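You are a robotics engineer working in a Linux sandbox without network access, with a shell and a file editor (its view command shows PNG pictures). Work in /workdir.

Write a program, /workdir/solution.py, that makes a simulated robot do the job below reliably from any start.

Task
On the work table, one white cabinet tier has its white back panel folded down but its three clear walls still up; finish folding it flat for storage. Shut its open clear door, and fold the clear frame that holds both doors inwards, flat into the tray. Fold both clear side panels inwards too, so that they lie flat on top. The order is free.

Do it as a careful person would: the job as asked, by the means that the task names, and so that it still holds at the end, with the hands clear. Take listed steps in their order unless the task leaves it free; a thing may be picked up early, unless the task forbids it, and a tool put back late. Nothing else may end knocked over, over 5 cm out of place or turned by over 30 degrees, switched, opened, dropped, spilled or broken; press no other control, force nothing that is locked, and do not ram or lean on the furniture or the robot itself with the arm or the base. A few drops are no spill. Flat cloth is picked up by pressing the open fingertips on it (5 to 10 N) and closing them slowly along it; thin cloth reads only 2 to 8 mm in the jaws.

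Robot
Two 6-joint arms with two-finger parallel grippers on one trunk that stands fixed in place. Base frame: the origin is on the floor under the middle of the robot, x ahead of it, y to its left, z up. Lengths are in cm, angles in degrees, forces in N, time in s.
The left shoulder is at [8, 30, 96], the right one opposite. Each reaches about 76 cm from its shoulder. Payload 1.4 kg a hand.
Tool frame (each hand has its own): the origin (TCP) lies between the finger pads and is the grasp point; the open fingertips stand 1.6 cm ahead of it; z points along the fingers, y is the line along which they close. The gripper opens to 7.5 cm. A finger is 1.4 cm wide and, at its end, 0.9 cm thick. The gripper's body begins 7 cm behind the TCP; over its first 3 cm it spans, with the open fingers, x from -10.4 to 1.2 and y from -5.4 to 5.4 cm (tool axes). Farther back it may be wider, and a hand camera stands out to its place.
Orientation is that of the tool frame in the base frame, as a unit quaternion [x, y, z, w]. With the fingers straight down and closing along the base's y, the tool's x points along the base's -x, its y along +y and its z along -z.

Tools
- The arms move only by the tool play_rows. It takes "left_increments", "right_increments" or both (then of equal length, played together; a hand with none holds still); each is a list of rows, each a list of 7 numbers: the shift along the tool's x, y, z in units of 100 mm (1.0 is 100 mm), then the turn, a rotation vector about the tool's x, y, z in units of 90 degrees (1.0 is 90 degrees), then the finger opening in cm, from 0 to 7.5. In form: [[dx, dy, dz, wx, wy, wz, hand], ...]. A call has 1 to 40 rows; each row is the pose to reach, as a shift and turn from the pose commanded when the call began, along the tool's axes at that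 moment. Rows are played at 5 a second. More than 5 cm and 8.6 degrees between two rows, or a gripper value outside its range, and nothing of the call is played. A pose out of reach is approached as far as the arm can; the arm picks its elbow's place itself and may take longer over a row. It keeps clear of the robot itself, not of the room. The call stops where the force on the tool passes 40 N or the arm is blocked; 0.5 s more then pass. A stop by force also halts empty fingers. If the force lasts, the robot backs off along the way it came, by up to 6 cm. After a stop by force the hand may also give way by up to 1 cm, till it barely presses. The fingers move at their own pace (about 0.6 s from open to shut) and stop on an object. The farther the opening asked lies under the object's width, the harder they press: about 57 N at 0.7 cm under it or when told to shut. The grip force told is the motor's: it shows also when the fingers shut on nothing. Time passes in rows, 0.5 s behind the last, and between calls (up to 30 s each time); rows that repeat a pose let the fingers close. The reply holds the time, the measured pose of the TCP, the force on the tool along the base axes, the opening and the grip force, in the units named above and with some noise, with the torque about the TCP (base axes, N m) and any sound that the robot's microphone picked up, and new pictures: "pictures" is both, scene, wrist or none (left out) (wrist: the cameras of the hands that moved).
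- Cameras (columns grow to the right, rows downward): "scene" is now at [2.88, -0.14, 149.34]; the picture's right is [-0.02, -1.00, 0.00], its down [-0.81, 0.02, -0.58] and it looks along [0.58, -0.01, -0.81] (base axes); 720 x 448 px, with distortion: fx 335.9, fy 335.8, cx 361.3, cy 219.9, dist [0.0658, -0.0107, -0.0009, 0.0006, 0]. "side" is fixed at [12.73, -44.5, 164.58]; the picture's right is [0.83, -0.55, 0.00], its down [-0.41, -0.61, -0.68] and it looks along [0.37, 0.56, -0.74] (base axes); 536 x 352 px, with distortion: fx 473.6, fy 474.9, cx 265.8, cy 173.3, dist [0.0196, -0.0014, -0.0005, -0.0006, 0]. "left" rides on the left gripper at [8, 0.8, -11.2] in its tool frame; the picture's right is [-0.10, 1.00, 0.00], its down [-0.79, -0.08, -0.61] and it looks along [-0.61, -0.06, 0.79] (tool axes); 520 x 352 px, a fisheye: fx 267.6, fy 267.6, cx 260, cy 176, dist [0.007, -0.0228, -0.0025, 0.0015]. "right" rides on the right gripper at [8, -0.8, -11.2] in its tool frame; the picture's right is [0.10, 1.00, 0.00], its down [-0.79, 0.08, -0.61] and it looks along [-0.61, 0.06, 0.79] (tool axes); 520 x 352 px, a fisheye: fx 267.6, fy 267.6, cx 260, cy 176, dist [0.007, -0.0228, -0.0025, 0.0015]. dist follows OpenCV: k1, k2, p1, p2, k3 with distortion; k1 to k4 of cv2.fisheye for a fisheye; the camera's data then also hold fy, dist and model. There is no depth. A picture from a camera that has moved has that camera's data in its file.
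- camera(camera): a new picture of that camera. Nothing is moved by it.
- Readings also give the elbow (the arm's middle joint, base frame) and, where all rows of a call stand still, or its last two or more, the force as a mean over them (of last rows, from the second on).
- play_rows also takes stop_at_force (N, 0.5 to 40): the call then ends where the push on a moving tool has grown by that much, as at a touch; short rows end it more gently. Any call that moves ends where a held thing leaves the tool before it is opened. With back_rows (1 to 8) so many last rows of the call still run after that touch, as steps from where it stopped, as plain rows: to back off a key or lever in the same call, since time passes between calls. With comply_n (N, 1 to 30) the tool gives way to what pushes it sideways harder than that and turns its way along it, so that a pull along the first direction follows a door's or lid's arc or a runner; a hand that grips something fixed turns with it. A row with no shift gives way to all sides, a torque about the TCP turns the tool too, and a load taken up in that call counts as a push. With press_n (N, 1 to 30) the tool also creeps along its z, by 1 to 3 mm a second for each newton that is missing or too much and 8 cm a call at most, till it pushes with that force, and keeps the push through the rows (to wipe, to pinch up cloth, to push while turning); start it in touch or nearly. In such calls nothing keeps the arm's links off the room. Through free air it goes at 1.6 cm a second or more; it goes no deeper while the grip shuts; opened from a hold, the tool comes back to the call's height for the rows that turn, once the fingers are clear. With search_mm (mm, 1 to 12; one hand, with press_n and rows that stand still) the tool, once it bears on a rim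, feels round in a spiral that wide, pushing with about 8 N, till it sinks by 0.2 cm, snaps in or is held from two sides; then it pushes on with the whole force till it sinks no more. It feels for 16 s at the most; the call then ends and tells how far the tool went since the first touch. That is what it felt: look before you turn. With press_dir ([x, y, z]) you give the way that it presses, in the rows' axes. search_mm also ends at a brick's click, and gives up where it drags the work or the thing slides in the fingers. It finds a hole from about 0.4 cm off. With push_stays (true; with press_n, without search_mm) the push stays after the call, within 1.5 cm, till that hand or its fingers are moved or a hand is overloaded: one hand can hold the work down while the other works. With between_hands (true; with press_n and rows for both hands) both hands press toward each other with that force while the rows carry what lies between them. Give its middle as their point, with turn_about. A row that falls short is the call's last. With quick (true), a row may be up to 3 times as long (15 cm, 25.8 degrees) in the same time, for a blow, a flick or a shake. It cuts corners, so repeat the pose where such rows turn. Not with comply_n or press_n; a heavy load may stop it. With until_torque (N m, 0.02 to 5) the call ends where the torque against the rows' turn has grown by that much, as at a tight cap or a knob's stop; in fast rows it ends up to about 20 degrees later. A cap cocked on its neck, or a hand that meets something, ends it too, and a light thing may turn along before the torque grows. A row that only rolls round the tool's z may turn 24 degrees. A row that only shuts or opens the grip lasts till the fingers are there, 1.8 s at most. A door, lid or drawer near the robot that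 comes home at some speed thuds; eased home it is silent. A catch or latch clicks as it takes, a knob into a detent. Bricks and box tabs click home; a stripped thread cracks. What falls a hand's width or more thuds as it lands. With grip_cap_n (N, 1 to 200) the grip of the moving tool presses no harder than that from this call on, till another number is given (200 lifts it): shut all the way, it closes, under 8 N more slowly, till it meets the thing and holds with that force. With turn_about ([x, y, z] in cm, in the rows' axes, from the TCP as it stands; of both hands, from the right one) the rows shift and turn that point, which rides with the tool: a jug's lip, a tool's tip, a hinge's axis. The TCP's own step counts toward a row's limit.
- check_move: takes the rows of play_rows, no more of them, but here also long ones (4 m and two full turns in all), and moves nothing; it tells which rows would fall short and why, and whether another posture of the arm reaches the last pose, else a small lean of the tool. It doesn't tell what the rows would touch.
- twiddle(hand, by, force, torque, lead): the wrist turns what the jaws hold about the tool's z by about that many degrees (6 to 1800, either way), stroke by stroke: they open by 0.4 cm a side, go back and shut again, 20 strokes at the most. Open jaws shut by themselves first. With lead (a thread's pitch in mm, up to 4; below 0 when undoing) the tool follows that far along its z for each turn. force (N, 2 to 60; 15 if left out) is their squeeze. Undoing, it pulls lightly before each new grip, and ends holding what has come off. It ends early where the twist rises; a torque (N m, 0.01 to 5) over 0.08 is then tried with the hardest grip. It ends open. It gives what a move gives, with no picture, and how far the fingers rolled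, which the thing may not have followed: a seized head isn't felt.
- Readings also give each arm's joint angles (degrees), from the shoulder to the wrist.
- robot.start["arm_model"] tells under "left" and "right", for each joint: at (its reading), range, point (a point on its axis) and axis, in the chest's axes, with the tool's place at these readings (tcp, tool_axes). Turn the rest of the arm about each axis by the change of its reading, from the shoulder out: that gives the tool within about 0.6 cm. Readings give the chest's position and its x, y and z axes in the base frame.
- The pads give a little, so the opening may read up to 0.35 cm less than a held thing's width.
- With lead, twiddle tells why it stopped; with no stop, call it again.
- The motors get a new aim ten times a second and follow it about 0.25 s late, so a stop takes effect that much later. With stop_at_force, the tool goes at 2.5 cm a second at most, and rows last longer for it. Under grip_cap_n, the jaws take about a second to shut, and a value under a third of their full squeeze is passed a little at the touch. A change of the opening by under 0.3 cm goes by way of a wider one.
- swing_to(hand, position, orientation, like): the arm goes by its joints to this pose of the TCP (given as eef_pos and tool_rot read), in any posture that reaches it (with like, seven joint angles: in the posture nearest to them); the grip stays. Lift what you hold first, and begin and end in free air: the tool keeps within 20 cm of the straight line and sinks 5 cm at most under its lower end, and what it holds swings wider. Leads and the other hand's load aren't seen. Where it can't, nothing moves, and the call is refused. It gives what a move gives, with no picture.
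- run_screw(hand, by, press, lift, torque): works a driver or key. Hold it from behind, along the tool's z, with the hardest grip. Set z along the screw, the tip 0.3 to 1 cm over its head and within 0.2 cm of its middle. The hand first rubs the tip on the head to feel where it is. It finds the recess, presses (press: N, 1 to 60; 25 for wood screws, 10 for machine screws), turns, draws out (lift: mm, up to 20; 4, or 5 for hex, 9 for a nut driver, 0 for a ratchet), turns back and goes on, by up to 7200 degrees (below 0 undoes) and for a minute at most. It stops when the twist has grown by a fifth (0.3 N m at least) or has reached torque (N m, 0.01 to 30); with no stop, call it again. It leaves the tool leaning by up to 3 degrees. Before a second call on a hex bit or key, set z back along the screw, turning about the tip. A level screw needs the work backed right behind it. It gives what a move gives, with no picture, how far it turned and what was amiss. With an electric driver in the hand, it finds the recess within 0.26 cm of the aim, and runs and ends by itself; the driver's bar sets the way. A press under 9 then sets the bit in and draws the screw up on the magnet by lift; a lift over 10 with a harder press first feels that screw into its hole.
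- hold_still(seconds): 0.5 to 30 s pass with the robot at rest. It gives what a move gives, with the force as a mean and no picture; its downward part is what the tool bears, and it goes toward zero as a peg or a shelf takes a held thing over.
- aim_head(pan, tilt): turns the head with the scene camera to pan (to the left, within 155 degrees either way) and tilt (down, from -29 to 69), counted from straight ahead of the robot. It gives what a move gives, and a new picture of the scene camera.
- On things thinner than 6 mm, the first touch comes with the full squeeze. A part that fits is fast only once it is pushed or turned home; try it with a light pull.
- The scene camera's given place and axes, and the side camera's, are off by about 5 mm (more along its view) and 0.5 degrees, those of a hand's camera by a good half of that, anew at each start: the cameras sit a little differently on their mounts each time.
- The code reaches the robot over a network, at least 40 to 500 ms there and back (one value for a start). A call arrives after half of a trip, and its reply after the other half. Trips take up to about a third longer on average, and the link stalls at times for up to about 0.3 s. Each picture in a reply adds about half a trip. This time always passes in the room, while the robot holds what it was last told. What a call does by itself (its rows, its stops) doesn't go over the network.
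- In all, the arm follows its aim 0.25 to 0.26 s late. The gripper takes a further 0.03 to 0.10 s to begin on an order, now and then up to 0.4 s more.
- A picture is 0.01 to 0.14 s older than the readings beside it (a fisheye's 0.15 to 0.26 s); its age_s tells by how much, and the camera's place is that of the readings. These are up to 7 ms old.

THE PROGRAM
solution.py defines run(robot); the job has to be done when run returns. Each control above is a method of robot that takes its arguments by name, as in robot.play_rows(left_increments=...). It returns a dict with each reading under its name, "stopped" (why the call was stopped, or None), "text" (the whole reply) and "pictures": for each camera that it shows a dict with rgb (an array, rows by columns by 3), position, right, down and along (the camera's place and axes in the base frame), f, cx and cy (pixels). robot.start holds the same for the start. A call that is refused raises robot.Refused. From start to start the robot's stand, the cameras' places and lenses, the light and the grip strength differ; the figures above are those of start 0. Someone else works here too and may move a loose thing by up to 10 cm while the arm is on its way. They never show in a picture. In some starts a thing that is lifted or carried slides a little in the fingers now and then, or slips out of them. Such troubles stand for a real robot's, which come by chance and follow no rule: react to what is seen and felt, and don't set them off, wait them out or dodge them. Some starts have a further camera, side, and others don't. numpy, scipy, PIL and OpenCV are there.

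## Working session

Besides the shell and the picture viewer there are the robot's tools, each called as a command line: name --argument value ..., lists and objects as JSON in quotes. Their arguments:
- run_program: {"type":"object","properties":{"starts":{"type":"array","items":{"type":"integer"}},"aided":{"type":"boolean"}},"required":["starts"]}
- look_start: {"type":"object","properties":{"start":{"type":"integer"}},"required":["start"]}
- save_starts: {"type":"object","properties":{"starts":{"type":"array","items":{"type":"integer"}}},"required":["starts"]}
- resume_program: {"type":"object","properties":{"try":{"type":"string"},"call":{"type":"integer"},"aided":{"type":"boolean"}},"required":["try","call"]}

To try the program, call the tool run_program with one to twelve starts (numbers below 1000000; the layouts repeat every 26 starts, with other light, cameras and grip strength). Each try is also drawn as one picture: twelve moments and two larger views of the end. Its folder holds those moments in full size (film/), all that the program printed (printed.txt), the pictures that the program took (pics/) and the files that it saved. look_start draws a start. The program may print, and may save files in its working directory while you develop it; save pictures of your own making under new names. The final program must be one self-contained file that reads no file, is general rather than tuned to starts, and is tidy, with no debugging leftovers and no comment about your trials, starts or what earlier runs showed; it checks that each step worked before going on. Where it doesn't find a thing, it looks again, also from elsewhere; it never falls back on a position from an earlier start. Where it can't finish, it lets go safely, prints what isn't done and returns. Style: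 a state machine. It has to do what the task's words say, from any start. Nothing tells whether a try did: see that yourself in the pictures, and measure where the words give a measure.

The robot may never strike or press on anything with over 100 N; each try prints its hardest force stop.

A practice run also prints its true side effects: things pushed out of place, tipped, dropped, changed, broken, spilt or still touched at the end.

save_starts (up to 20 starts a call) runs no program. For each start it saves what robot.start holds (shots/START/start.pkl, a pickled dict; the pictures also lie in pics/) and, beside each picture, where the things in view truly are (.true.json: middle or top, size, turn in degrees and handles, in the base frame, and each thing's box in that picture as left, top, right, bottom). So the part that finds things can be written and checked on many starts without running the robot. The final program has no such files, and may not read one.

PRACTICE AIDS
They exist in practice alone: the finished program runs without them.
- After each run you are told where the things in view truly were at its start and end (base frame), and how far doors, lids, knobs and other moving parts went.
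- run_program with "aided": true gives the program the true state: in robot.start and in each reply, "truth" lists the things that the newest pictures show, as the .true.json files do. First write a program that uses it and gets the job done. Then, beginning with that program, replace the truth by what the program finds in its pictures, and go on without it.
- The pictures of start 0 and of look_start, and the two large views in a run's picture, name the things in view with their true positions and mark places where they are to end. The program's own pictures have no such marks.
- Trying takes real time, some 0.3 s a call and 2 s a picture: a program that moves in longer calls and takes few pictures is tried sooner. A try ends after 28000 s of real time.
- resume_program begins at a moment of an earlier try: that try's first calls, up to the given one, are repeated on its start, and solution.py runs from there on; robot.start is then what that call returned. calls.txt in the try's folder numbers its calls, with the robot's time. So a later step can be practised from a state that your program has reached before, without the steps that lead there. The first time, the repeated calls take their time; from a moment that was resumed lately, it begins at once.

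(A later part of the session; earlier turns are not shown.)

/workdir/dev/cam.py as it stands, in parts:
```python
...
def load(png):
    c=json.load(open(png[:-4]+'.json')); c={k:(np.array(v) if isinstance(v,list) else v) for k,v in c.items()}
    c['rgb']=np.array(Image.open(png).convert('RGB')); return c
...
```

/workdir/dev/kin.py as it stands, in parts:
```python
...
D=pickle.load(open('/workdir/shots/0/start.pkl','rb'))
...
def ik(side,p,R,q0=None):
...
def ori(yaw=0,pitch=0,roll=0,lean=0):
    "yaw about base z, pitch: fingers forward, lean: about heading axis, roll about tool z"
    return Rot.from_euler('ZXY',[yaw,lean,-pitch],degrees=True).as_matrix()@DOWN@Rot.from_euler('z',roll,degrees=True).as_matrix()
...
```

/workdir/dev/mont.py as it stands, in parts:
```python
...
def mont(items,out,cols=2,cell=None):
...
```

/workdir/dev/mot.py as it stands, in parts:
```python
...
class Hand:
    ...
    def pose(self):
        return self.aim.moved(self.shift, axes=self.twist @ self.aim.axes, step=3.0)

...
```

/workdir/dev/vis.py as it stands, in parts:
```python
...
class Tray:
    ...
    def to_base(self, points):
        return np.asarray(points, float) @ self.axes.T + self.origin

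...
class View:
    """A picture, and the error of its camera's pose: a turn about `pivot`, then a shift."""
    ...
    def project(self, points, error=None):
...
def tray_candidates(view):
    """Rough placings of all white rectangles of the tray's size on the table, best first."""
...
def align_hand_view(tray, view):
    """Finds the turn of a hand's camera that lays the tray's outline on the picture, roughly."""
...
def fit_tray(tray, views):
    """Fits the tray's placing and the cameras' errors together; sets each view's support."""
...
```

```bash
cd /workdir; cat dev/mot.py; cat dev/dbg.py; cat dev/e4.py
```

```text
# ---------------------------------------------------------------- moving

FINGERTIP = 1.6
OPEN, SHUT = 7.5, 0.0
CLEAR_Z = 101.0


class Interrupted(Exception):
    """A step can't go on as it was planned."""


@dataclass
class Waypoint:
    """A pose of the TCP and an opening; `step` is the cm a row on the way there."""
    position: np.ndarray
    axes: np.ndarray
    opening: float
    step: float = 3.0

    def moved(self, shift, **changes):
        return replace(self, position=self.position + shift, **changes)


def tool_axes(yaw=0.0, pitch=0.0, lean=0.0):
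    """Fingers down and closing along y, then pitched ahead, leaned toward +y and yawed."""
    return turn("ZXY", [yaw, lean, -pitch]) @ np.diag([-1.0, 1.0, -1.0])


class Hand:
    """One arm. It tracks its commanded pose, and how far the tool truly lies from it."""

    def __init__(self, robot, side):
        self.robot, self.side, self.name = robot, side, NAME[side]
        self.shift, self.twist = np.zeros(3), np.eye(3)
        self.reading = robot.start
        self.aim = self.measured()

    def measured(self):
        return Waypoint(np.array(self.reading[f"{self.name}_eef_pos"], float),
                        Rotation.from_quat(self.reading[f"{self.name}_tool_rot"]).as_matrix(),
                        float(np.clip(self.reading[f"{self.name}_opening"], SHUT, OPEN)))

    def pose(self):
        return self.aim.moved(self.shift, axes=self.twist @ self.aim.axes, step=3.0)

    def look(self):
        picture = self.robot.camera(camera=self.name)["pictures"][self.name]
        return View(picture, self.measured().position)

    def calibrate(self, view):
        read = self.measured()
        self.shift = read.position + view.error[3:] - self.aim.position
        self.twist = Rotation.from_rotvec(view.error[:3], degrees=True).as_matrix() @ read.axes @ self.aim.axes.T

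    def commands(self, path):
        return [w.moved(-self.shift, axes=self.twist.T @ w.axes) for w in path]

    def increments(self, commands):
        rows = [[*(w.position - self.aim.position) @ self.aim.axes / 10,
                 *Rotation.from_matrix(self.aim.axes.T @ w.axes).as_rotvec(degrees=True) / 90, w.opening]
                for w in commands]
        return {f"{self.name}_increments": np.array(rows).tolist()}

    def reaches(self, path):
        picks = np.unique(np.linspace(0, len(path) - 1, 40).round().astype(int))
        reply = self.robot.check_move(**self.increments(self.commands([path[i] for i in picks])))
        return "fall short" not in reply["text"]

    def follow(self, path, **options):
        rows, last = [], self.aim
        for goal in self.commands(path):
            rotation = Rotation.from_matrix(last.axes.T @ goal.axes).as_rotvec(degrees=True)
            count = max(1, int(np.ceil(max(np.linalg.norm(goal.position - last.position) / goal.step,
                                           np.linalg.norm(rotation) / 7))))
            for share in np.arange(1, count + 1) / count:
                rows.append(Waypoint(last.position + share * (goal.position - last.position),
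                                     last.axes @ Rotation.from_rotvec(share * rotation, degrees=True).as_matrix(),
                                     last.opening + share * (goal.opening - last.opening)))
            last = goal
        for first in range(0, len(rows), 40):
            batch = rows[first:first + 40]
            self.reading = self.robot.play_rows(**self.increments(batch), **options)
            if self.reading["stopped"] or "out of reach" in self.reading["text"]:
                self.aim = self.measured()
                raise Interrupted(f"the {self.name} hand stopped: {self.reading['stopped'] or 'out of reach'}")
            self.aim = batch[-1]

    def set_jaws(self, opening, **options):
        """Opens or shuts the jaws where the hand is, and returns the opening they come to."""
        self.follow([replace(self.pose(), opening=opening)] * 3, **options)
        return self.measured().opening


def in_base(tray, path):
    return [replace(w, position=tray.to_base(w.position), axes=tray.axes @ w.axes) for w in path]


def door_grip(side, frame_angle, door_angle, opening, step, yaw_as_for=None):
    """The jaws on a door's free edge, below its notch. They pivot on it as the frame goes down."""
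    position = door_panel(side, door_angle, frame_angle).point(GRIP_HEIGHT, GRIP_RADIUS)
    heading = door_angle if yaw_as_for is None else yaw_as_for
    door = door_panel(side, heading, frame_angle)
    dip = np.interp(frame_angle, [0, 20, 45, 70, 90], [-DOOR_PITCH, -28, -8, 10, 20])
    fingers = swing(-door.radial, -door.axis, dip)
    closing = side * door_panel(side, heading + 90, frame_angle).radial
    return Waypoint(position, np.column_stack([np.cross(closing, fingers), closing, fingers]), opening, step)


def fork(side, edge, lean, pitch, opening, step, floor=0.0):
    """The jaws loosely astride a panel's edge, which rests on the finger farther from the hinge.

    Near the floor the finger draws back, so that the edge slides down to its tip.
    """
    axes = tool_axes(pitch=pitch, lean=side * lean)
    overlap = min(FORK_OVERLAP, (edge[2] - floor) / np.cos(np.radians(lean)))
    ahead = overlap / np.cos(np.radians(pitch)) - FINGERTIP
    return Waypoint(edge + ahead * axes[:, 2] + side * (opening / 2 - 0.2) * axes[:, 1], axes, opening, step)


def pace(angle):
    """Cm a row for a panel at this angle: slower as it comes home."""
    return np.interp(angle, [8, 25], [0.3, 1.5])


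def slip_out(side, last):
    """Draws the supporting finger out from under a panel that lies flat, and lifts the hand."""
    out = last.moved(-2.5 * side * Y, step=0.35)
    return [out, out.moved(4 * Z - X, step=2.0)]


GRIP_HEIGHT, GRIP_RADIUS = 6.3, 18.8
DOOR_PITCH = 38.0
FORK_OVERLAP = 3.3


def plan_door(side, angle, hold):
    """Paths for the hand that takes the door open at `angle`, holds it at `hold` and lowers all."""
    astride = door_grip(side, 90, angle, OPEN, 1.5, yaw_as_for=min(angle, hold) - 12)
    arc = np.linspace(angle, hold, 5)[1:]
    yaws = np.linspace(min(angle, hold) - 12, hold - 3, 5)[1:]
    take = [astride] + [door_grip(side, 90, a, OPEN, 1.5, yaw) for a, yaw in zip(arc, yaws)]
    fold = [door_grip(side, a, hold, SHUT, pace(a - 3)) for a in np.linspace(87, -2, 24)]
    shut = [fork(side, door_panel(side, a, 0).point(GRIP_HEIGHT - 1.5, DOOR_WIDTH), 90 - hold, DOOR_PITCH,
                 np.interp(hold - a, [0, 30], [1.2, 5.0]), pace(a), FOLDED_FRAME_TOP_Z + 0.5)
            for a in np.linspace(hold, 1, 16)]
    return {"ready": [astride.moved(-7 * astride.axes[:, 2], step=3.0)], "take": take, "fold": fold,
            "shut": shut + slip_out(side, shut[-1])}


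def plan_side(side, along, pitch, lean):
    """Paths for the hand that takes a side panel between its jaws and lets it down."""
    def at(angle, opening):
        return fork(side, side_panel(side, angle).point(along, SIDE_HEIGHT), min(lean, 0.75 * (90 - angle)),
                    pitch, opening, pace(angle), FOLDED_FRAME_TOP_Z + 0.2)

    astride = replace(at(90, 0.4), opening=OPEN)
    narrow = [at(88, 1.6)] * 4
    lower = [at(a, np.interp(a, [20, 60], [7.0, 1.6])) for a in np.linspace(84, 0, 29)]
    ready = astride.moved([-5, 0, CLEAR_Z + 1 - astride.position[2]], opening=SHUT, step=3.0)
    return {"ready": [ready], "take": [astride.moved(-2 * X + 5 * Z), astride],
            "lower": narrow + lower + slip_out(side, lower[-1])}


class Spy:
    def __init__(s, robot, pics=True):
        s.r = robot; s.start = robot.start; s.Refused = robot.Refused; s.truth = robot.start.get('truth'); s.n = 0
    def __getattr__(s, name):
        f = getattr(s.r, name)
        def call(**k):
            r = f(**k); s.n += 1
            if r.get('truth'): s.truth = r['truth']
            if name == 'play_rows':
                h = 'left' if 'left_increments' in k else 'right'
                extra = [l for l in r['text'].split('\n') if not l.startswith(('left_', 'right_', 'left joints', 'right joints', 'chest', 'head pan', 'time'))]
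                print('  #%d' % s.n, h, len(k[h + '_increments']), 't', r['time'], r[h + '_eef_pos'], 'F', r[h + '_force'], 'op', r[h + '_opening'], extra or '', s.show() if r.get('pictures') else '')
            return r
        return call
    def things(s): return {t['name'].replace('base tier', '').strip(): t for t in (s.truth or []) if t['name'].startswith('base')}
    def show(s):
        T = s.things()
        return ' '.join(f"{a}={T[n]['now']}" for a, n in zip(['LD', 'RD', 'FR', 'LS', 'RS'], ['left door', 'right door', 'door frame', 'left side panel', 'right side panel']) if n in T) + (' piv %s' % T['door frame']['pivot'][:2] if 'door frame' in T else '')
np.set_printoptions(precision=2, suppress=True, linewidth=170)
import pickle
def run(robot):
    robot=Spy(robot); H={s:Hand(robot,s) for s in (1,-1)}
    def park(h):
        p=h.pose(); goal=Waypoint(np.array([29,h.side*33,100.]),tool_axes(-h.side*38,25),SHUT)
        if p.position[0]>42 or abs(p.position[1])<20: h.follow([replace(p,position=np.array([p.position[0]-6,p.position[1],101.])),goal])
        else: h.follow([replace(p,position=np.array([29,h.side*33,p.position[2]])),goal])
    robot.aim_head(pan=0,tilt=52)
    log=[]
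    def survey(tag):
        v=View(robot.camera(camera='scene')['pictures']['scene']); tr=robot.show()
        t=fit_tray(min(tray_candidates(v),key=lambda t:abs(t.pose[1])),[v])
        vs=[H[s].look() for s in (1,-1)]
        for w in vs: align_hand_view(t,w)
        t=fit_tray(t,[v]+vs)
        for s,w in zip((1,-1),vs): H[s].calibrate(w)
        print(tag,t.pose,tr,[(round(w.support,2),w.error) for w in [v]+vs])
        log.append((tag,tr,[(w.picture,w.pivot if w.on_hand else None) for w in [v]+vs]))
        return t,v
    def confirm(t,h,tag):
        v=View(robot.camera(camera='scene')['pictures']['scene']); w=h.look(); align_hand_view(t,w)
        t=fit_tray(t,[v,w]); old=h.shift; h.calibrate(w); print(tag,t.pose,[(round(a.support,2),a.error) for a in (v,w)],old,h.shift)
        log.append((tag,robot.show(),[(a.picture,a.pivot if a.on_hand else None) for a in (v,w)]))
        return t
    for h in H.values(): park(h)
    t,v=survey('s0')
    h=H[-1]; P=plan_door(1,50,47)
    print(h.reaches(in_base(t,sum(P.values(),[]))))
    h.follow(in_base(t,P['ready'])); t=confirm(t,h,'cdoor')
    h.follow(in_base(t,P['take']),stop_at_force=20)
    print('jaws',h.set_jaws(SHUT,grip_cap_n=10,pictures='scene'))
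    F=in_base(t,P['fold'])
    h.follow(F[:18],pictures='scene')
    for w in F[18:]: h.follow([w],pictures='scene')
    S=in_base(t,P['shut'])
    h.follow(S[:1]*2,grip_cap_n=200,pictures='scene')
    h.follow(S[1:13],pictures='scene'); h.follow(S[13:16],pictures='scene'); h.follow(S[16:])
    park(h); t,v=survey('s1')
    for s in (1,-1):
        h=H[s]
        for o in ((-15,40,36),(-16,48,34),(-16,50,28)):
            P=plan_side(s,*o); ok=h.reaches(in_base(t,sum(P.values(),[]))); print(o,ok)
            if ok: break
        h.follow(in_base(t,P['ready'])); t=confirm(t,h,'cside')
        h.set_jaws(OPEN)
        h.follow(in_base(t,P['take']),stop_at_force=20)
        S=in_base(t,P['lower'])
        h.follow(S[:28],pictures='scene'); h.follow(S[28:31],pictures='scene'); h.follow(S[31:33],pictures='scene'); h.follow(S[33:34],pictures='scene'); h.follow(S[34:])
        park(h); t,v=survey('s2' if s==1 else 's3')
    pickle.dump(log,open('log.pkl','wb'))
```

```bash
cd /workdir; cat dev/kin.py dev/cam.py dev/mont.py dev/draw.py dev/t1.py dev/pr.sh; ls runs; cat runs/006_start1/printed.txt | cut -c1-260 | head -100
```

```text
import numpy as np, pickle
from scipy.spatial.transform import Rotation as Rot
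from scipy.optimize import least_squares
D=pickle.load(open('/workdir/shots/0/start.pkl','rb'))
CH=np.array([0,0,96.])
def fk(side,q):
    m=D['arm_model'][side]
    R=np.eye(3); t=np.zeros(3); pts=[]
    for i in range(7):
        p=np.array(m['point'][i]); a=np.array(m['axis'][i])
        pts.append(R@p+t+CH)
        if not a.any(): continue
        Ri=Rot.from_rotvec(a/np.linalg.norm(a)*np.radians(q[i]-m['at'][i])).as_matrix()
        t=t+R@(p-Ri@p); R=R@Ri
    T=Rot.from_matrix(np.array(m['tool_axes']).T).as_matrix()
    return R@np.array(m['tcp'])+t+CH, R@T, np.array(pts)
IDX=[0,1,3,4,5,6]
def ik(side,p,R,q0=None):
    m=D['arm_model'][side]
    q0=np.array(m['at'] if q0 is None else q0,float)
    rg=np.array(m['range'])[IDX]
    def f(x):
        q=np.zeros(7); q[IDX]=x
        pp,RR,_=fk(side,q)
        return np.r_[pp-p, 20*Rot.from_matrix(RR@R.T).as_rotvec()]
    r=least_squares(f,np.clip(q0[IDX],rg[:,0]+.1,rg[:,1]-.1),bounds=(rg[:,0],rg[:,1]))
    q=np.zeros(7); q[IDX]=r.x
    return q, np.linalg.norm(r.fun)
DOWN=np.array([[-1,0,0],[0,1,0],[0,0,-1.]])
def ori(yaw=0,pitch=0,roll=0,lean=0):
    "yaw about base z, pitch: fingers forward, lean: about heading axis, roll about tool z"
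    return Rot.from_euler('ZXY',[yaw,lean,-pitch],degrees=True).as_matrix()@DOWN@Rot.from_euler('z',roll,degrees=True).as_matrix()
if __name__=='__main__':
    np.set_printoptions(precision=1,suppress=True,linewidth=150)
    for name,p,o in [('door0',(36,14,90),(-30,20)),('door1',(49,4,90),(-30,20)),('door1b',(49,4,90),(-10,40)),
        ('fr0',(49,5,95),(0,30)),('fr1',(68,5,79),(0,30)),('fr1',(68,5,79),(-20,30)),('fr1',(68,5,79),(-20,45)),('fr1',(68,5,79),(-20,15)),
        ('s0',(58,25,95),(0,20)),('s1',(58,7,80),(0,20)),('s0',(58,25,95),(0,0)),('s1',(58,7,80),(0,0)),('s0',(70,25,95),(0,40)),('s1',(70,7,80),(0,40))]:
        q,e=ik('left',np.array(p,float),ori(*o)); print(name,p,o,q,round(e,2),fk('left',q)[2][[3,4]].ravel())
import numpy as np, cv2, json, pickle, glob
from PIL import Image
def load(png):
    c=json.load(open(png[:-4]+'.json')); c={k:(np.array(v) if isinstance(v,list) else v) for k,v in c.items()}
    c['rgb']=np.array(Image.open(png).convert('RGB')); return c
def project(c,P):
    P=np.asarray(P,float); d=P-c['position']
    x,y,z=d@c['right'],d@c['down'],d@c['along']
    k=c.get('dist',np.zeros(5))
    if c.get('model')=='fisheye':
        r=np.hypot(x,y)+1e-9; t=np.arctan2(r,z); s=t*(1+k[0]*t**2+k[1]*t**4+k[2]*t**6+k[3]*t**8)/r; u,v=x*s,y*s
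    else:
        x,y=x/z,y/z; r2=x*x+y*y; s=1+k[0]*r2+k[1]*r2**2+k[4]*r2**3
        u=x*s+2*k[2]*x*y+k[3]*(r2+2*x*x); v=y*s+k[2]*(r2+2*y*y)+2*k[3]*x*y
    return np.stack([c['cx']+c['f']*u,c['cy']+c.get('fy',c['f'])*v],-1)
def ray(c,uv):
    K=np.array([[c['f'],0,c['cx']],[0,c['fy'],c['cy']],[0,0,1.]]); uv=np.asarray(uv,float).reshape(-1,1,2)
    n=(cv2.fisheye.undistortPoints(uv,K,np.array(c['dist'],float)) if c['model']=='fisheye' else cv2.undistortPoints(uv,K,np.array(c['dist'],float))).reshape(-1,2)
    return n[:,:1]*c['right']+n[:,1:]*c['down']+c['along']
def truth(s):
    th={}
    for f in glob.glob(f'/workdir/shots/{s}/pics/*.true.json'):
        for t in json.load(open(f))['things']: th[t['name']]=t
    return np.array(th['base tier door frame']['pivot'][:2])+[20.1,0]
import sys
from PIL import Image, ImageDraw
def mont(items,out,cols=2,cell=None):
    ims=[]
    for it in items:
        f,crop,sc=(it,None,1) if isinstance(it,str) else it
        im=Image.open(f).convert('RGB') if isinstance(f,str) else Image.fromarray(f)
        if crop: im=im.crop(crop)
        if sc!=1: im=im.resize((int(im.width*sc),int(im.height*sc)),Image.BICUBIC)
        if isinstance(f,str): ImageDraw.Draw(im).text((3,3),f.split('/')[-1],fill=(255,255,0))
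        ims.append(im)
    w=max(i.width for i in ims); h=max(i.height for i in ims); rows=-(-len(ims)//cols)
    W=Image.new('RGB',(w*cols,h*rows))
    for i,im in enumerate(ims): W.paste(im,((i%cols)*w,(i//cols)*h))
    W.save(out)
if __name__=='__main__':
    mont([(f,None,float(sys.argv[3])) for f in sys.argv[4:]],sys.argv[1],int(sys.argv[2]))
import numpy as np, cv2
from vis import *
def overlay(v,t,sc=3,crop=None,rim=True,extra=()):
    im=cv2.resize(v.picture['rgb'],None,fx=sc,fy=sc,interpolation=cv2.INTER_CUBIC)
    P=lambda p: tuple(int(round(a)) for a in (p+0.5)*sc-0.5)
    if rim:
        pts,_,_=tray_outline(t,v)
        for p in v.project(t.to_base(pts)): cv2.circle(im,P(p),1,(255,0,0),-1)
        for p in find_rim(t,v,3)[1]: cv2.circle(im,P(p),1,(0,255,0),-1)
    for pts,col in extra:
        for p in v.project(t.to_base(pts)): cv2.circle(im,P(p),1,col,-1)
    if crop: im=im[crop[1]*sc:crop[3]*sc,crop[0]*sc:crop[2]*sc]
    return im
from vis import *
import cam,time,glob
np.set_printoptions(precision=2,suppress=True,linewidth=170)
E=[];S=[]
for s in range(40):
    v=View(cam.load(f'../shots/{s}/pics/000_scene.png')); C=cam.truth(s)
    c=tray_candidates(v)
    t=c[0]
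    f=fit_tray(t,[v]); E.append([*(t.pose-[*C,0]),*(f.pose-[*C,0])]); S.append(v.support)
    ds=np.arange(10,120,2); h=np.array([haze(f,[v],door_panel(1,d).edges()) for d in ds]); h2=np.array([haze(f,[v],door_panel(-1,d).edges()) for d in ds])
    fr=np.array([haze(f,[v],frame_panel(a).edges()[2:]) for a in range(80,94)])
    sd=[np.nanmax([haze(f,[v],side_panel(k,a).edges()) for a in range(80,94)]) for k in (1,-1)]
    if s<16: print(s,len(c),'door',ds[np.nanargmax(h)],np.array([np.nanmax(h),np.nanmax(h[np.abs(ds-50)>6]),np.nanmax(h2)]),'frame',80+np.argmax(np.nan_to_num(fr)),np.nanmax(fr).round(2),'sides',np.array(sd))
E=np.array(E); print(E.mean(0),E.std(0),np.abs(E).max(0),np.sort(S)[:8])
def tcp(c,side):
    A=np.column_stack([c['right'],c['down'],c['along']]); s=1 if side=='left' else -1
    M=np.array([[-.0996*s,.995,0],[-.787,-.079*s,-.612],[-.609,-.061*s,.791]])
    return c['position']+A@(M@-np.array([8,.8*s,-11.2]))
for run,C in (('005_start1',(65.5,-5)),('003_start2',(65.5,0))):
    for side in ('left','right'):
        for f in sorted(glob.glob(f'../runs/{run}/pics/*_{side}.png'))[:5]:
            c=cam.load(f); v=View(c,tcp(c,side)); t=Tray(*C,0); align_hand_view(t,v); e0=v.error[:3].copy(); g=fit_tray(t,[v])
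            print(run,f[-13:],e0,v.error,'sup',round(v.support,2),'tray',g.pose-t.pose)
#!/bin/bash
sed 's/left door/LD/; s/right door/RD/; s/door frame/FR/; s/left side panel/LS/; s/right side panel/RS/; s/  */ /g' $1/printed.txt
003_start2
004_start0
005_start1
006_start1
  #2 left 11 t 4.3 [29.01, 32.96, 99.59] F [-0.1, -0.6, -2.3] op 0.0  
  #3 right 9 t 6.7 [29.14, -32.99, 99.66] F [1.8, 1.0, -1.5] op 0.0  
s0 [65.59 -5.02  0.13] LD=50.0 RD=0.0 FR=90.0 LS=90.0 RS=90.0 piv [45.4, -5.0] [(np.float64(0.98), array([-0.04,  0.55,  0.11, -0.24,  0.16, -0.51])), (np.float64(0.71), array([ 2.89, -2.  , -2.29,  0.13,  0.01, -0.22])), (np.float64(0.74), array([-0.62,  0.09
True
  #8 right 12 t 12.6 [27.0, -1.16, 85.88] F [-0.9, -3.0, 5.0] op 7.48  
cdoor [64.24 -5.36  0.03] [(np.float64(0.72), array([-0.05,  0.22, -0.01,  0.46, -0.04, -0.8 ])), (np.float64(0.32), array([ 0.65, -2.52,  0.2 , -0.46,  0.04, -1.14]))] [ 0.25 -0.16 -0.39] [-0.52 -0.   -1.15]
  #11 right 9 t 17.8 [30.88, 3.09, 84.27] F [-0.9, -1.3, 0.2] op 7.48  
  #12 right 3 t 23.9 [31.17, 2.85, 84.19] F [-0.5, -2.2, 0.1] op 0.43  LD=46.2 RD=-0.0 FR=89.9 LS=90.0 RS=90.0 piv [45.4, -5.0]
jaws 0.43
  #13 right 19 t 28.5 [45.27, 3.27, 93.41] F [-4.4, -1.4, 0.6] op 0.58  LD=49.3 RD=-0.0 FR=28.4 LS=90.0 RS=90.0 piv [45.3, -5.2]
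  #14 right 2 t 29.6 [46.27, 3.32, 93.47] F [-6.3, -4.2, 0.4] op 0.59  LD=49.6 RD=-0.0 FR=24.8 LS=90.0 RS=90.0 piv [45.3, -5.2]
  #15 right 3 t 30.9 [47.37, 3.37, 93.41] F [-4.5, -2.8, -1.6] op 0.59  LD=49.6 RD=-0.0 FR=20.9 LS=90.0 RS=90.0 piv [45.3, -5.2]
  #16 right 4 t 32.4 [48.55, 3.38, 93.29] F [-4.7, -3.2, -0.5] op 0.58  LD=49.8 RD=-0.0 FR=16.8 LS=90.0 RS=90.0 piv [45.3, -5.2]
  #17 right 4 t 34.0 [49.56, 3.43, 93.11] F [-6.4, -4.2, 0.8] op 0.59  LD=50.0 RD=-0.0 FR=13.2 LS=90.0 RS=90.0 piv [45.3, -5.2]
  #18 right 4 t 35.6 [50.58, 3.44, 92.83] F [-5.2, -4.0, 1.4] op 0.59  LD=50.1 RD=-0.0 FR=9.7 LS=90.0 RS=90.0 piv [45.3, -5.2]
  #19 right 4 t 37.1 [51.59, 3.48, 92.51] F [-3.0, -2.4, -0.1] op 0.58  LD=50.1 RD=-0.0 FR=5.9 LS=90.0 RS=90.0 piv [45.3, -5.2]
  #20 right 2 t 38.2 [51.18, 3.24, 91.55] F [3.1, 0.9, -0.7] op 1.18 ['heard: thud'] LD=47.7 RD=-0.0 FR=-0.0 LS=90.0 RS=90.0 piv [45.3, -5.2]
  #21 right 16 t 42.2 [51.16, -1.61, 82.02] F [-0.1, 0.9, 1.6] op 5.03  LD=14.0 RD=-0.0 FR=-0.0 LS=90.0 RS=90.0 piv [45.3, -5.2]
  #22 right 16 t 46.1 [47.92, -4.51, 80.56] F [5.7, 2.5, -4.7] op 5.02 ['heard: click'] LD=-0.0 RD=-0.0 FR=-0.0 LS=90.0 RS=90.0 piv [45.3, -5.2]
  #23 right 11 t 49.0 [47.13, -6.92, 84.87] F [7.4, 1.9, -3.8] op 5.02  
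  #24 right 16 t 52.9 [29.71, -32.9, 100.99] F [1.7, 0.2, -1.2] op 0.01  
s1 [65.53 -5.11  0.36] LD=-0.0 RD=-0.0 FR=-0.0 LS=90.0 RS=90.0 piv [45.3, -5.2] [(np.float64(0.98), array([-0.  ,  0.49,  0.1 , -0.27,  0.13, -0.53])), (np.float64(0.75), array([ 2.92, -2.03, -2.13,  0.15,  0.03, -0.19])), (np.float64(0.74), array([-0.67,  0.0
(-15, 40, 36) True
  #29 left 8 t 57.6 [46.7, 18.42, 102.5] F [-6.6, 2.4, -3.6] op 0.0  
cside [64.03 -5.44  0.18] [(np.float64(0.72), array([-0.02,  0.24, -0.07,  0.43,  0.02, -0.76])), (np.float64(0.6), array([ 2.52, -1.62, -1.81, -0.43, -0.02,  0.23]))] [ 0.16 -0.01 -0.6 ] [-0.7   0.11  0.13]
  #32 left 3 t 60.3 [46.85, 18.43, 102.59] F [-2.2, 1.5, -2.1] op 7.49  
  #33 left 7 t 64.7 [51.49, 17.77, 95.18] F [-0.9, 0.5, 2.0] op 7.49  
  #34 left 29 t 71.7 [51.39, 3.26, 82.89] F [1.3, -1.3, 0.8] op 6.96  LD=-0.0 RD=-0.0 FR=-0.0 LS=11.9 RS=90.0 piv [45.3, -5.2]
  #35 left 9 t 74.2 [51.39, 2.83, 80.37] F [-6.3, 8.1, 2.1] op 6.95  LD=-0.0 RD=-0.0 FR=-0.0 LS=4.1 RS=90.0 piv [45.3, -5.2]
  #36 left 10 t 76.9 [49.5, 1.46, 80.49] F [-2.2, 4.0, 0.2] op 6.95 ['heard: thud'] LD=-0.0 RD=-0.0 FR=-0.0 LS=-0.0 RS=90.0 piv [45.3, -5.2]
  #37 left 8 t 79.2 [49.42, -0.98, 80.51] F [-3.5, 7.0, 1.3] op 6.95  LD=-0.0 RD=-0.0 FR=-0.0 LS=-0.0 RS=90.0 piv [45.3, -5.2]
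  #38 left 3 t 80.5 [48.16, -0.87, 83.14] F [4.3, -4.8, -2.6] op 6.95  
  #39 left 19 t 82.0 [44.81, -0.67, 92.05] F [0.5, -0.2, -2.7] op 6.95 ['left hand out of reach, approached as far as the arm can: row 4 (row 4: joint 4 at its end (1 is at the shoulder); short by 2.0 cm and 0.0 degrees)'] 
Traceback (most recent call last):
  File "solution.py", line 503, in run
    park(h); t,v=survey('s2' if s==1 else 's3')
    ~~~~^^^
  File "solution.py", line 460, in park
    if p.position[0]>42 or abs(p.position[1])<20: h.follow([replace(p,position=np.array([p.position[0]-6,p.position[1],101.])),goal])
                                                  ~~~~~~~~^^^^^^^^^^^^^^^^^^^^^^^^^^^^^^^^^^^^^^^^^^^^^^^^^^^^^^^^^^^^^^^^^^^^^^^^^^^
  File "solution.py", line 357, in follow
    raise Interrupted(f"the {self.name} hand stopped: {self.reading['stopped'] or 'out of reach'}")
<run_path>.Interrupted: the left hand stopped: out of reach
```

View /workdir/start0/pics/000_scene.png

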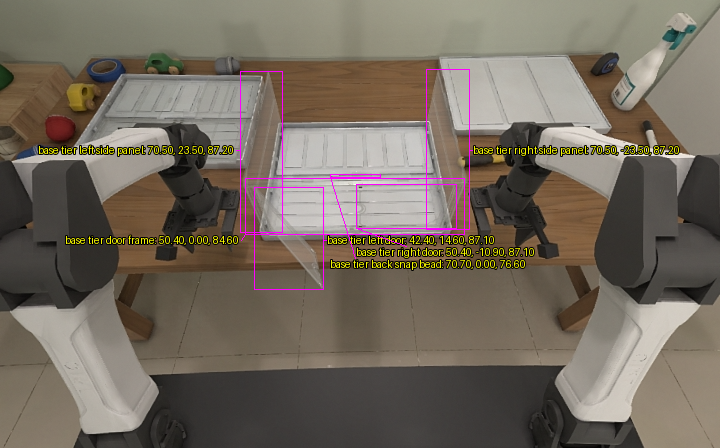

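```bash
cd /workdir/dev; cat > r1.py <<'E'
from kin import *
print(D['arm_model']['left']['range'])
for pitch,lean,yaw in ((40,0,0),(40,36,0),(55,0,0),(40,0,-20),(50,15,0)):
  for z in (92,101):
    print('pitch',pitch,'lean',lean,'yaw',yaw,'z',z)
    for x in (30,36,42,48,54):
        print('  x',x,' '.join('%5.1f'%ik('left',np.array([x,y,z],float),ori(yaw,pitch,0,lean))[1] for y in (-15,-8,0,8,16,24,33)))
E
python3 r1.py
```

```text
[[-148.0, 173.0], [-88.0, 118.0], [0.0, 0.0], [2.0, 175.0], [-88.0, 88.0], [2.0, 178.0], [-118.0, 118.0]]
pitch 40 lean 0 yaw 0 z 92
  x 30   0.0   0.0   0.0   0.0   0.0   0.0   0.0
  x 36   0.0   0.0   0.0   0.0   0.0   0.0   0.0
  x 42   0.0   0.0   0.0   0.0   0.0   0.0   0.0
  x 48   1.8   0.0   0.0   0.0   0.0   0.0   0.0
  x 54   3.9   0.8   0.0   0.0   0.0   0.0   0.0
pitch 40 lean 0 yaw 0 z 101
  x 30   0.2   0.0   0.0   0.0   0.0   0.0   0.0
  x 36   1.1   0.0   0.0   0.0   0.0   0.0   0.0
  x 42   2.4   0.0   0.0   0.0   0.0   0.0   0.0
  x 48   4.0   1.0   0.0   0.0   0.0   0.0   0.0
  x 54   6.0   3.1   0.1   0.0   0.0   0.0   0.0
pitch 40 lean 36 yaw 0 z 92
  x 30   5.3   2.2   0.0   0.0   0.0   0.0   0.0
  x 36   5.6   2.1   0.0   0.0   0.0   0.0   0.0
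  x 42   6.4   2.7   0.0   0.0   0.0   0.0   0.0
  x 48   7.6   4.0   0.1   0.0   0.0   0.0   0.0
  x 54   9.1   5.7   2.0   0.0   0.0   0.0   0.0
pitch 40 lean 36 yaw 0 z 101
  x 30   7.5   4.8   2.0   0.0   0.0   0.0   0.0
  x 36   7.6   4.4   1.3   0.0   0.0   0.0   0.0
  x 42   8.3   4.7   1.2   0.0   0.0   0.0   0.0
  x 48   9.3   5.9   2.1   0.0   0.0   0.0   0.0
  x 54  10.6   7.4   3.9   0.6   0.0   0.0   0.0
pitch 55 lean 0 yaw 0 z 92
  x 30   0.0   0.0   0.0   0.0   0.0   0.0   0.0
  x 36   0.0   0.0   0.0   0.0   0.0   0.0   0.0
  x 42   0.0   0.0   0.0   0.0   0.0   0.0   0.0
  x 48   0.0   0.0   0.0   0.0   0.0   0.0   0.0
  x 54   1.0   0.0   0.0   0.0   0.0   0.0   0.0
pitch 55 lean 0 yaw 0 z 101
  x 30   0.0   0.0   0.0   0.0   0.0   0.0   0.0
  x 36   0.0   0.0   0.0   0.0   0.0   0.0   0.0
  x 42   0.0   0.0   0.0   0.0   0.0   0.0   0.0
  x 48   1.2   0.0   0.0   0.0   0.0   0.0   0.0
  x 54   2.9   0.0   0.0   0.0   0.0   0.0   0.0
pitch 40 lean 0 yaw -20 z 92
  x 30   0.0   0.0   0.0   0.0   0.0   0.0   0.0
  x 36   0.0   0.0   0.0   0.0   0.0   0.0   0.0
  x 42   0.0   0.0   0.0   0.0   0.0   0.0   0.0
  x 48   0.1   0.0   0.0   0.0   0.0   0.0   0.0
  x 54   2.5   0.0   0.0   0.0   0.0   0.0   0.0
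pitch 40 lean 0 yaw -20 z 101
  x 30   0.0   0.0   0.0   0.0   0.0   0.0   0.0
  x 36   0.0   0.0   0.0   0.0   0.0   0.0   0.0
  x 42   0.6   0.0   0.0   0.0   0.0   0.0   0.0
  x 48   2.5   0.0   0.0   0.0   0.0   0.0   0.0
  x 54   4.6   1.9   0.0   0.0   0.0   0.0   0.0
pitch 50 lean 15 yaw 0 z 92
  x 30   0.0   0.0   0.0   0.0   0.0   0.0   0.0
  x 36   0.1   0.0   0.0   0.0   0.0   0.0   0.0
  x 42   1.0   0.0   0.0   0.0   0.0   0.0   0.0
  x 48   2.4   0.0   0.0   0.0   0.0   0.0   0.0
  x 54   4.1   0.8   0.0   0.0   0.0   0.0   0.0
pitch 50 lean 15 yaw 0 z 101
  x 30   1.9   0.0   0.0   0.0   0.0   0.0   0.0
  x 36   2.2   0.0   0.0   0.0   0.0   0.0   0.0
  x 42   3.0   0.0   0.0   0.0   0.0   0.0   0.0
  x 48   4.3   1.0   0.0   0.0   0.0   0.0   0.0
  x 54   5.9   2.8   0.0   0.0   0.0   0.0   0.0
```

```bash
cd /workdir; ls runs/006_start1/pics | grep png | tr '\n' ' '; python3 dev/mont.py v/a.png 2 1 runs/006_start1/pics/{005_scene,009_scene,029_scene,033_scene}.png 2>&1 | tail -1
```

```text
000_left.png 000_right.png 000_scene.png 000_side.png 001_scene.png 005_scene.png 006_left.png 007_right.png 011_scene.png 012_right.png 015_scene.png 016_scene.png 017_scene.png 018_scene.png 019_scene.png 020_scene.png 021_scene.png 022_scene.png 023_scene.png 024_scene.png 025_scene.png 029_scene.png 030_left.png 031_right.png 034_scene.png 035_left.png 039_scene.png 040_scene.png 041_scene.png 042_scene.png FileNotFoundError: [Errno 2] No such file or directory: 'runs/006_start1/pics/009_scene.png'
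```

```bash
cd /workdir; python3 dev/mont.py v/a.png 2 1 runs/006_start1/pics/{005_scene,011_scene,029_scene,034_scene,006_left,007_right}.png 2>&1 | tail -1
```

```text
(no output)
```

View /workdir/v/a.png

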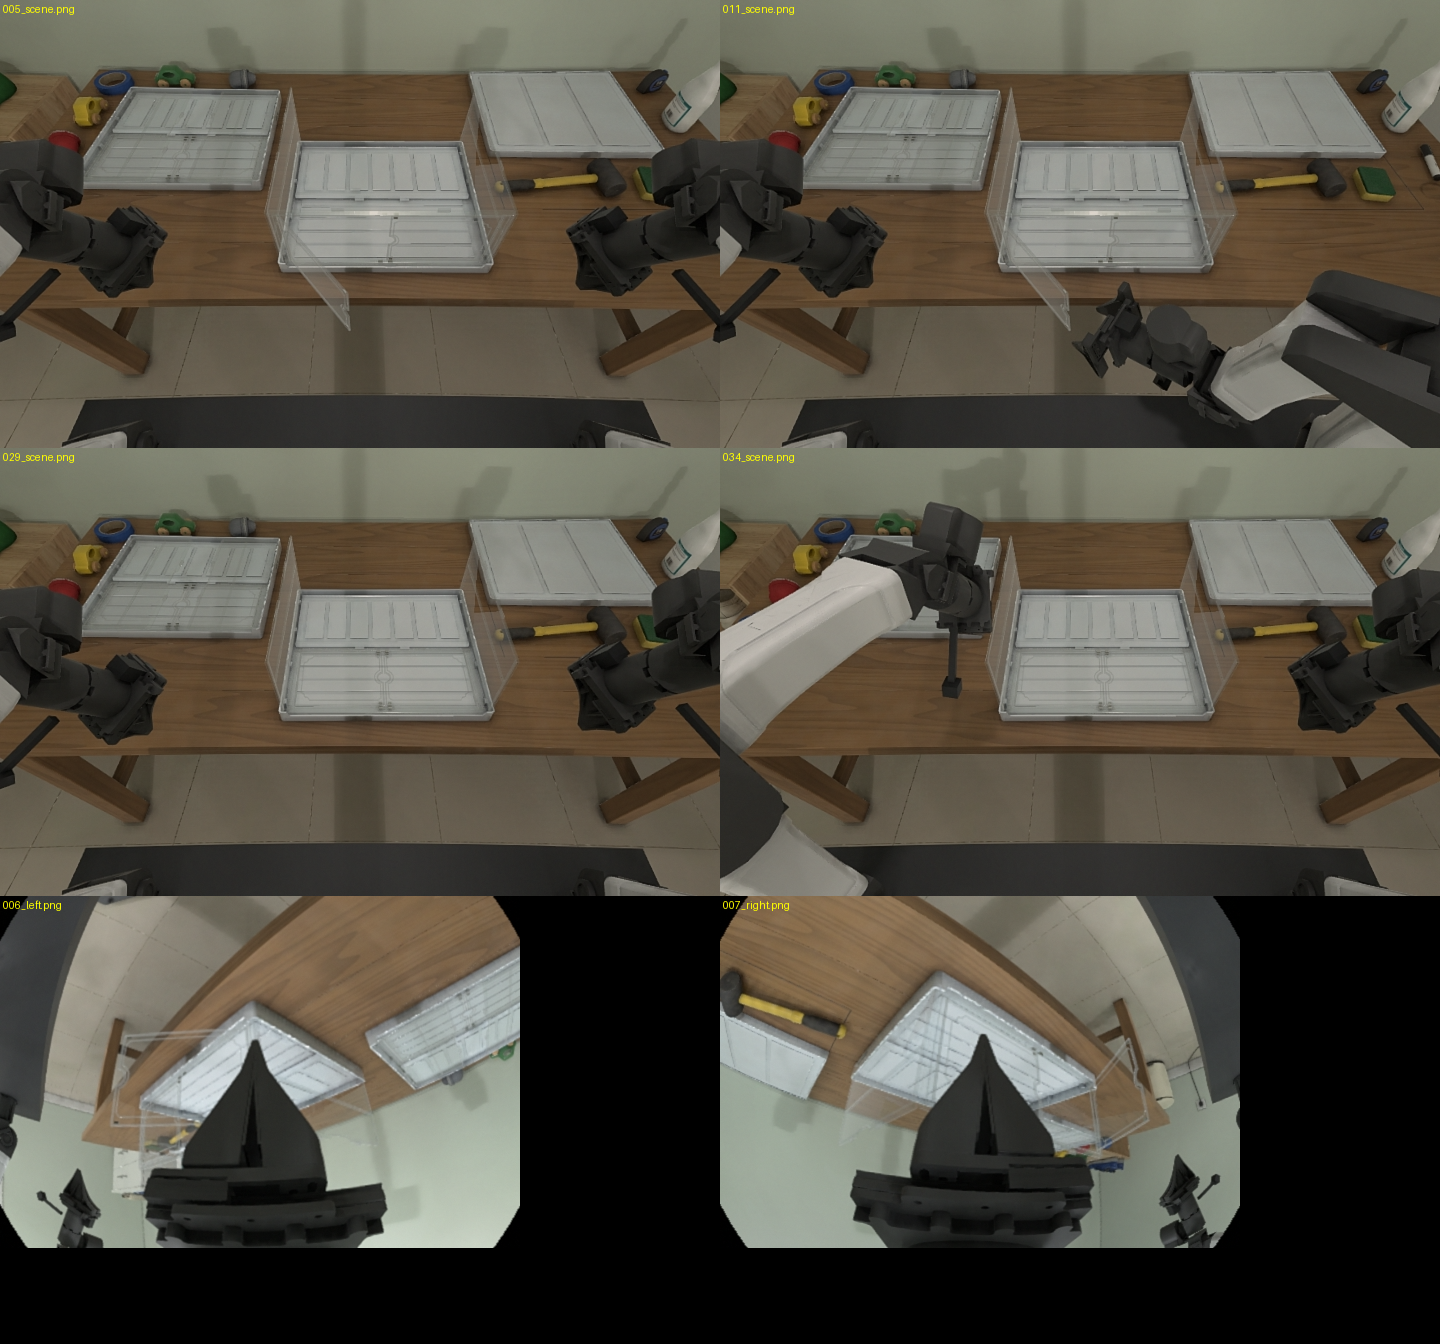

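```bash
cd /workdir; python3 -c "
import sys; sys.path.insert(0,'dev')
from mont import mont
r='runs/006_start1/pics/'
mont([(r+'005_scene.png',(255,170,525,340),3.5),(r+'029_scene.png',(255,170,525,340),3.5),(r+'023_scene.png',(255,170,525,340),3.5),(r+'042_scene.png',(255,170,525,340),3.5)],'v/a.png',2)"
```

```text
(no output)
```

View /workdir/v/a.png

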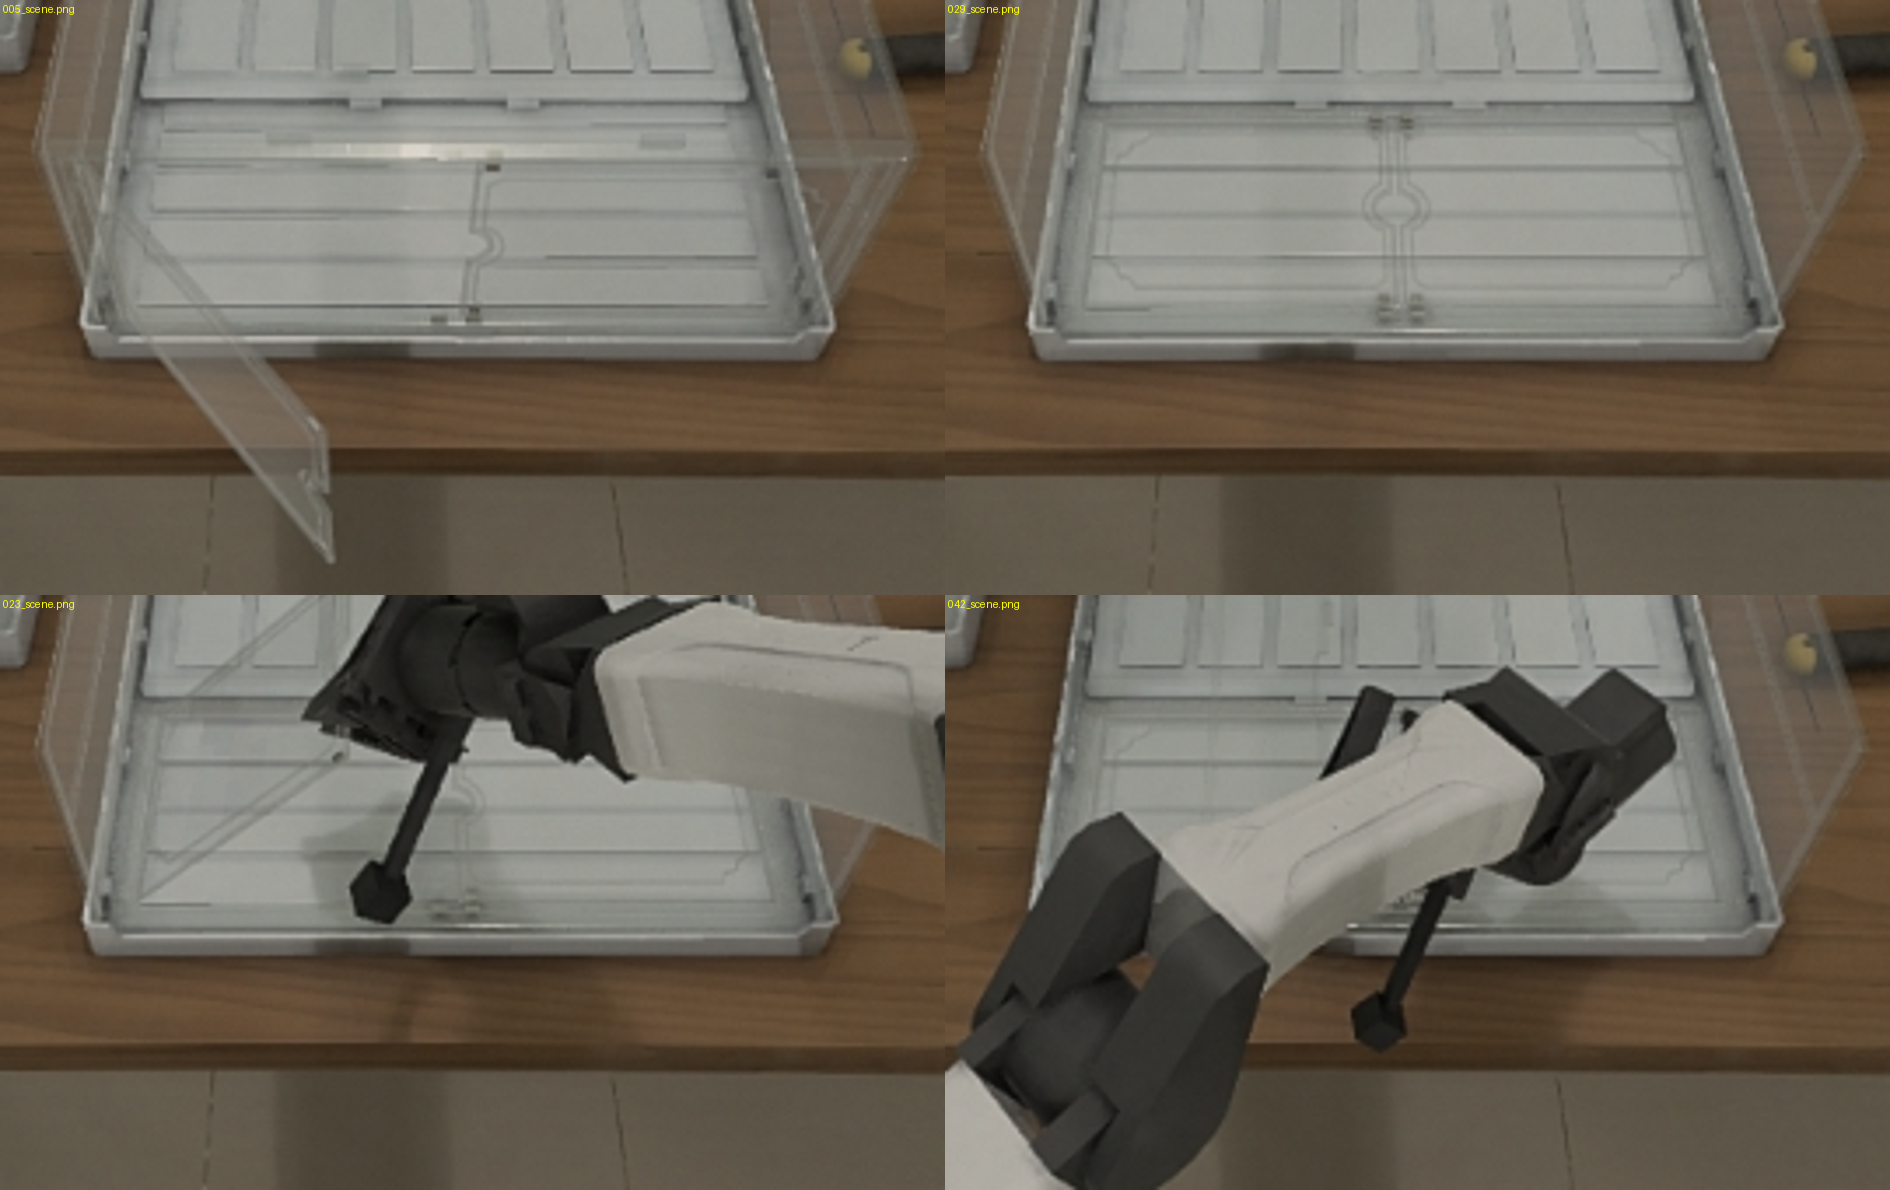

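```bash
cd /workdir/dev; cat > t2.py <<'E'
from vis import *
import cam
np.set_printoptions(precision=2,suppress=True,linewidth=170)
def tcp(c,side):
    A=np.column_stack([c['right'],c['down'],c['along']]); s=1 if side=='left' else -1
    M=np.array([[-.0996*s,.995,0],[-.787,-.079*s,-.612],[-.609,-.061*s,.791]])
    return c['position']+A@(M@-np.array([8,.8*s,-11.2]))
def surv(run,n):
    r=f'../runs/{run}/pics/'
    v=View(cam.load(r+'%03d_scene.png'%n)); t=fit_tray(min(tray_candidates(v),key=lambda t:abs(t.pose[1])),[v])
    vs=[]
    for i,s in ((1,'left'),(2,'right')):
        c=cam.load(r+'%03d_%s.png'%(n+i,s)); w=View(c,tcp(c,s)); align_hand_view(t,w); vs.append(w)
    return fit_tray(t,[v]+vs),[v]+vs
if __name__=='__main__':
    t,vs=surv('006_start1',29); v=vs[0]
    for px in ((1376,124),(1407,123),(1384,302),(1416,301),(1384,317),(1416,316),(1394,208)):
        p=(np.array(px)-[945,0]+.5)/3.5-.5+[255,170]
        print(least_squares(lambda x:v.project(t.to_base([x[0],x[1],76.8]))-p,[0,0]).x)
    t,vs=surv('006_start1',5); v=vs[0]
    for px in ((493,167),(474,313),(438,319)):
        p=(np.array(px)+.5)/3.5-.5+[255,170]
        print(least_squares(lambda x:v.project(t.to_base([-20.1,x[0],x[1]]))-p,[0,80]).x-[0,76.8])
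E
python3 t2.py; cat ../shots/0/pics/000_scene.true.json | python3 -c "
import json,sys
for t in json.load(sys.stdin)['things']:
    if t['name'].startswith('base'): print({k:v for k,v in t.items() if k not in('box',)})" | cut -c1-420
```

```text
[-2.08  1.1 ]
[-1.99 -1.22]
[-17.67   1.06]
[-17.6   -1.09]
[-18.84   1.1 ]
[-18.77  -1.03]
[-9.85  0.07]
[-1.26 17.73]
[-1.2   2.41]
[1.09 1.66]
{'name': 'base tier left door', 'centre': [42.4, 14.6, 87.1], 'handles': [[35.2, 8.8, 87.1]], 'moves': 'turns', 'axis': [0.0, 0.0, -1.0], 'pivot': [50.4, 21.3, 79.0], 'now': 50.0, 'shut_open': [0.0, 150.0]}
{'name': 'base tier door frame', 'centre': [50.4, 0.0, 84.6], 'handles': [[50.4, 0.0, 96.3]], 'moves': 'turns', 'axis': [0.0, -1.0, 0.0], 'pivot': [50.4, 0.0, 76.8], 'now': 90.0, 'shut_open': [0.0, 90.0]}
{'name': 'base tier left side panel', 'centre': [70.5, 23.5, 87.2], 'handles': [[70.5, 23.5, 95.2]], 'moves': 'turns', 'axis': [-1.0, 0.0, 0.0], 'pivot': [70.5, 23.5, 77.9], 'now': 90.0, 'shut_open': [0.0, 90.0]}
{'name': 'base tier right side panel', 'centre': [70.5, -23.5, 87.2], 'handles': [[70.5, -23.5, 95.2]], 'moves': 'turns', 'axis': [1.0, 0.0, 0.0], 'pivot': [70.5, -23.5, 77.9], 'now': 90.0, 'shut_open': [0.0, 90.0]}
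{'name': 'base tier right door', 'centre': [50.4, -10.9, 87.1], 'handles': [[50.2, -1.6, 87.1]], 'moves': 'turns', 'axis': [0.0, 0.0, 1.0], 'pivot': [50.4, -21.3, 79.0], 'now': 0.0, 'shut_open': [0.0, 150.0]}
{'name': 'base tier left snap bead', 'centre': [70.5, 23.3, 96.7], 'moves': 'slides', 'axis': [0.0, 0.0, -1.0], 'now': 0.0, 'shut_open': [0.0, 0.4]}
{'name': 'base tier front snap bead', 'centre': [50.6, 0.0, 96.7], 'moves': 'slides', 'axis': [0.0, 0.0, -1.0], 'now': 0.0, 'shut_open': [0.0, 0.4]}
{'name': 'base tier back snap bead', 'centre': [70.7, 0.0, 76.6], 'moves': 'slides', 'axis': [1.0, 0.0, 0.0], 'now': 0.0, 'shut_open': [0.0, 0.4]}
```

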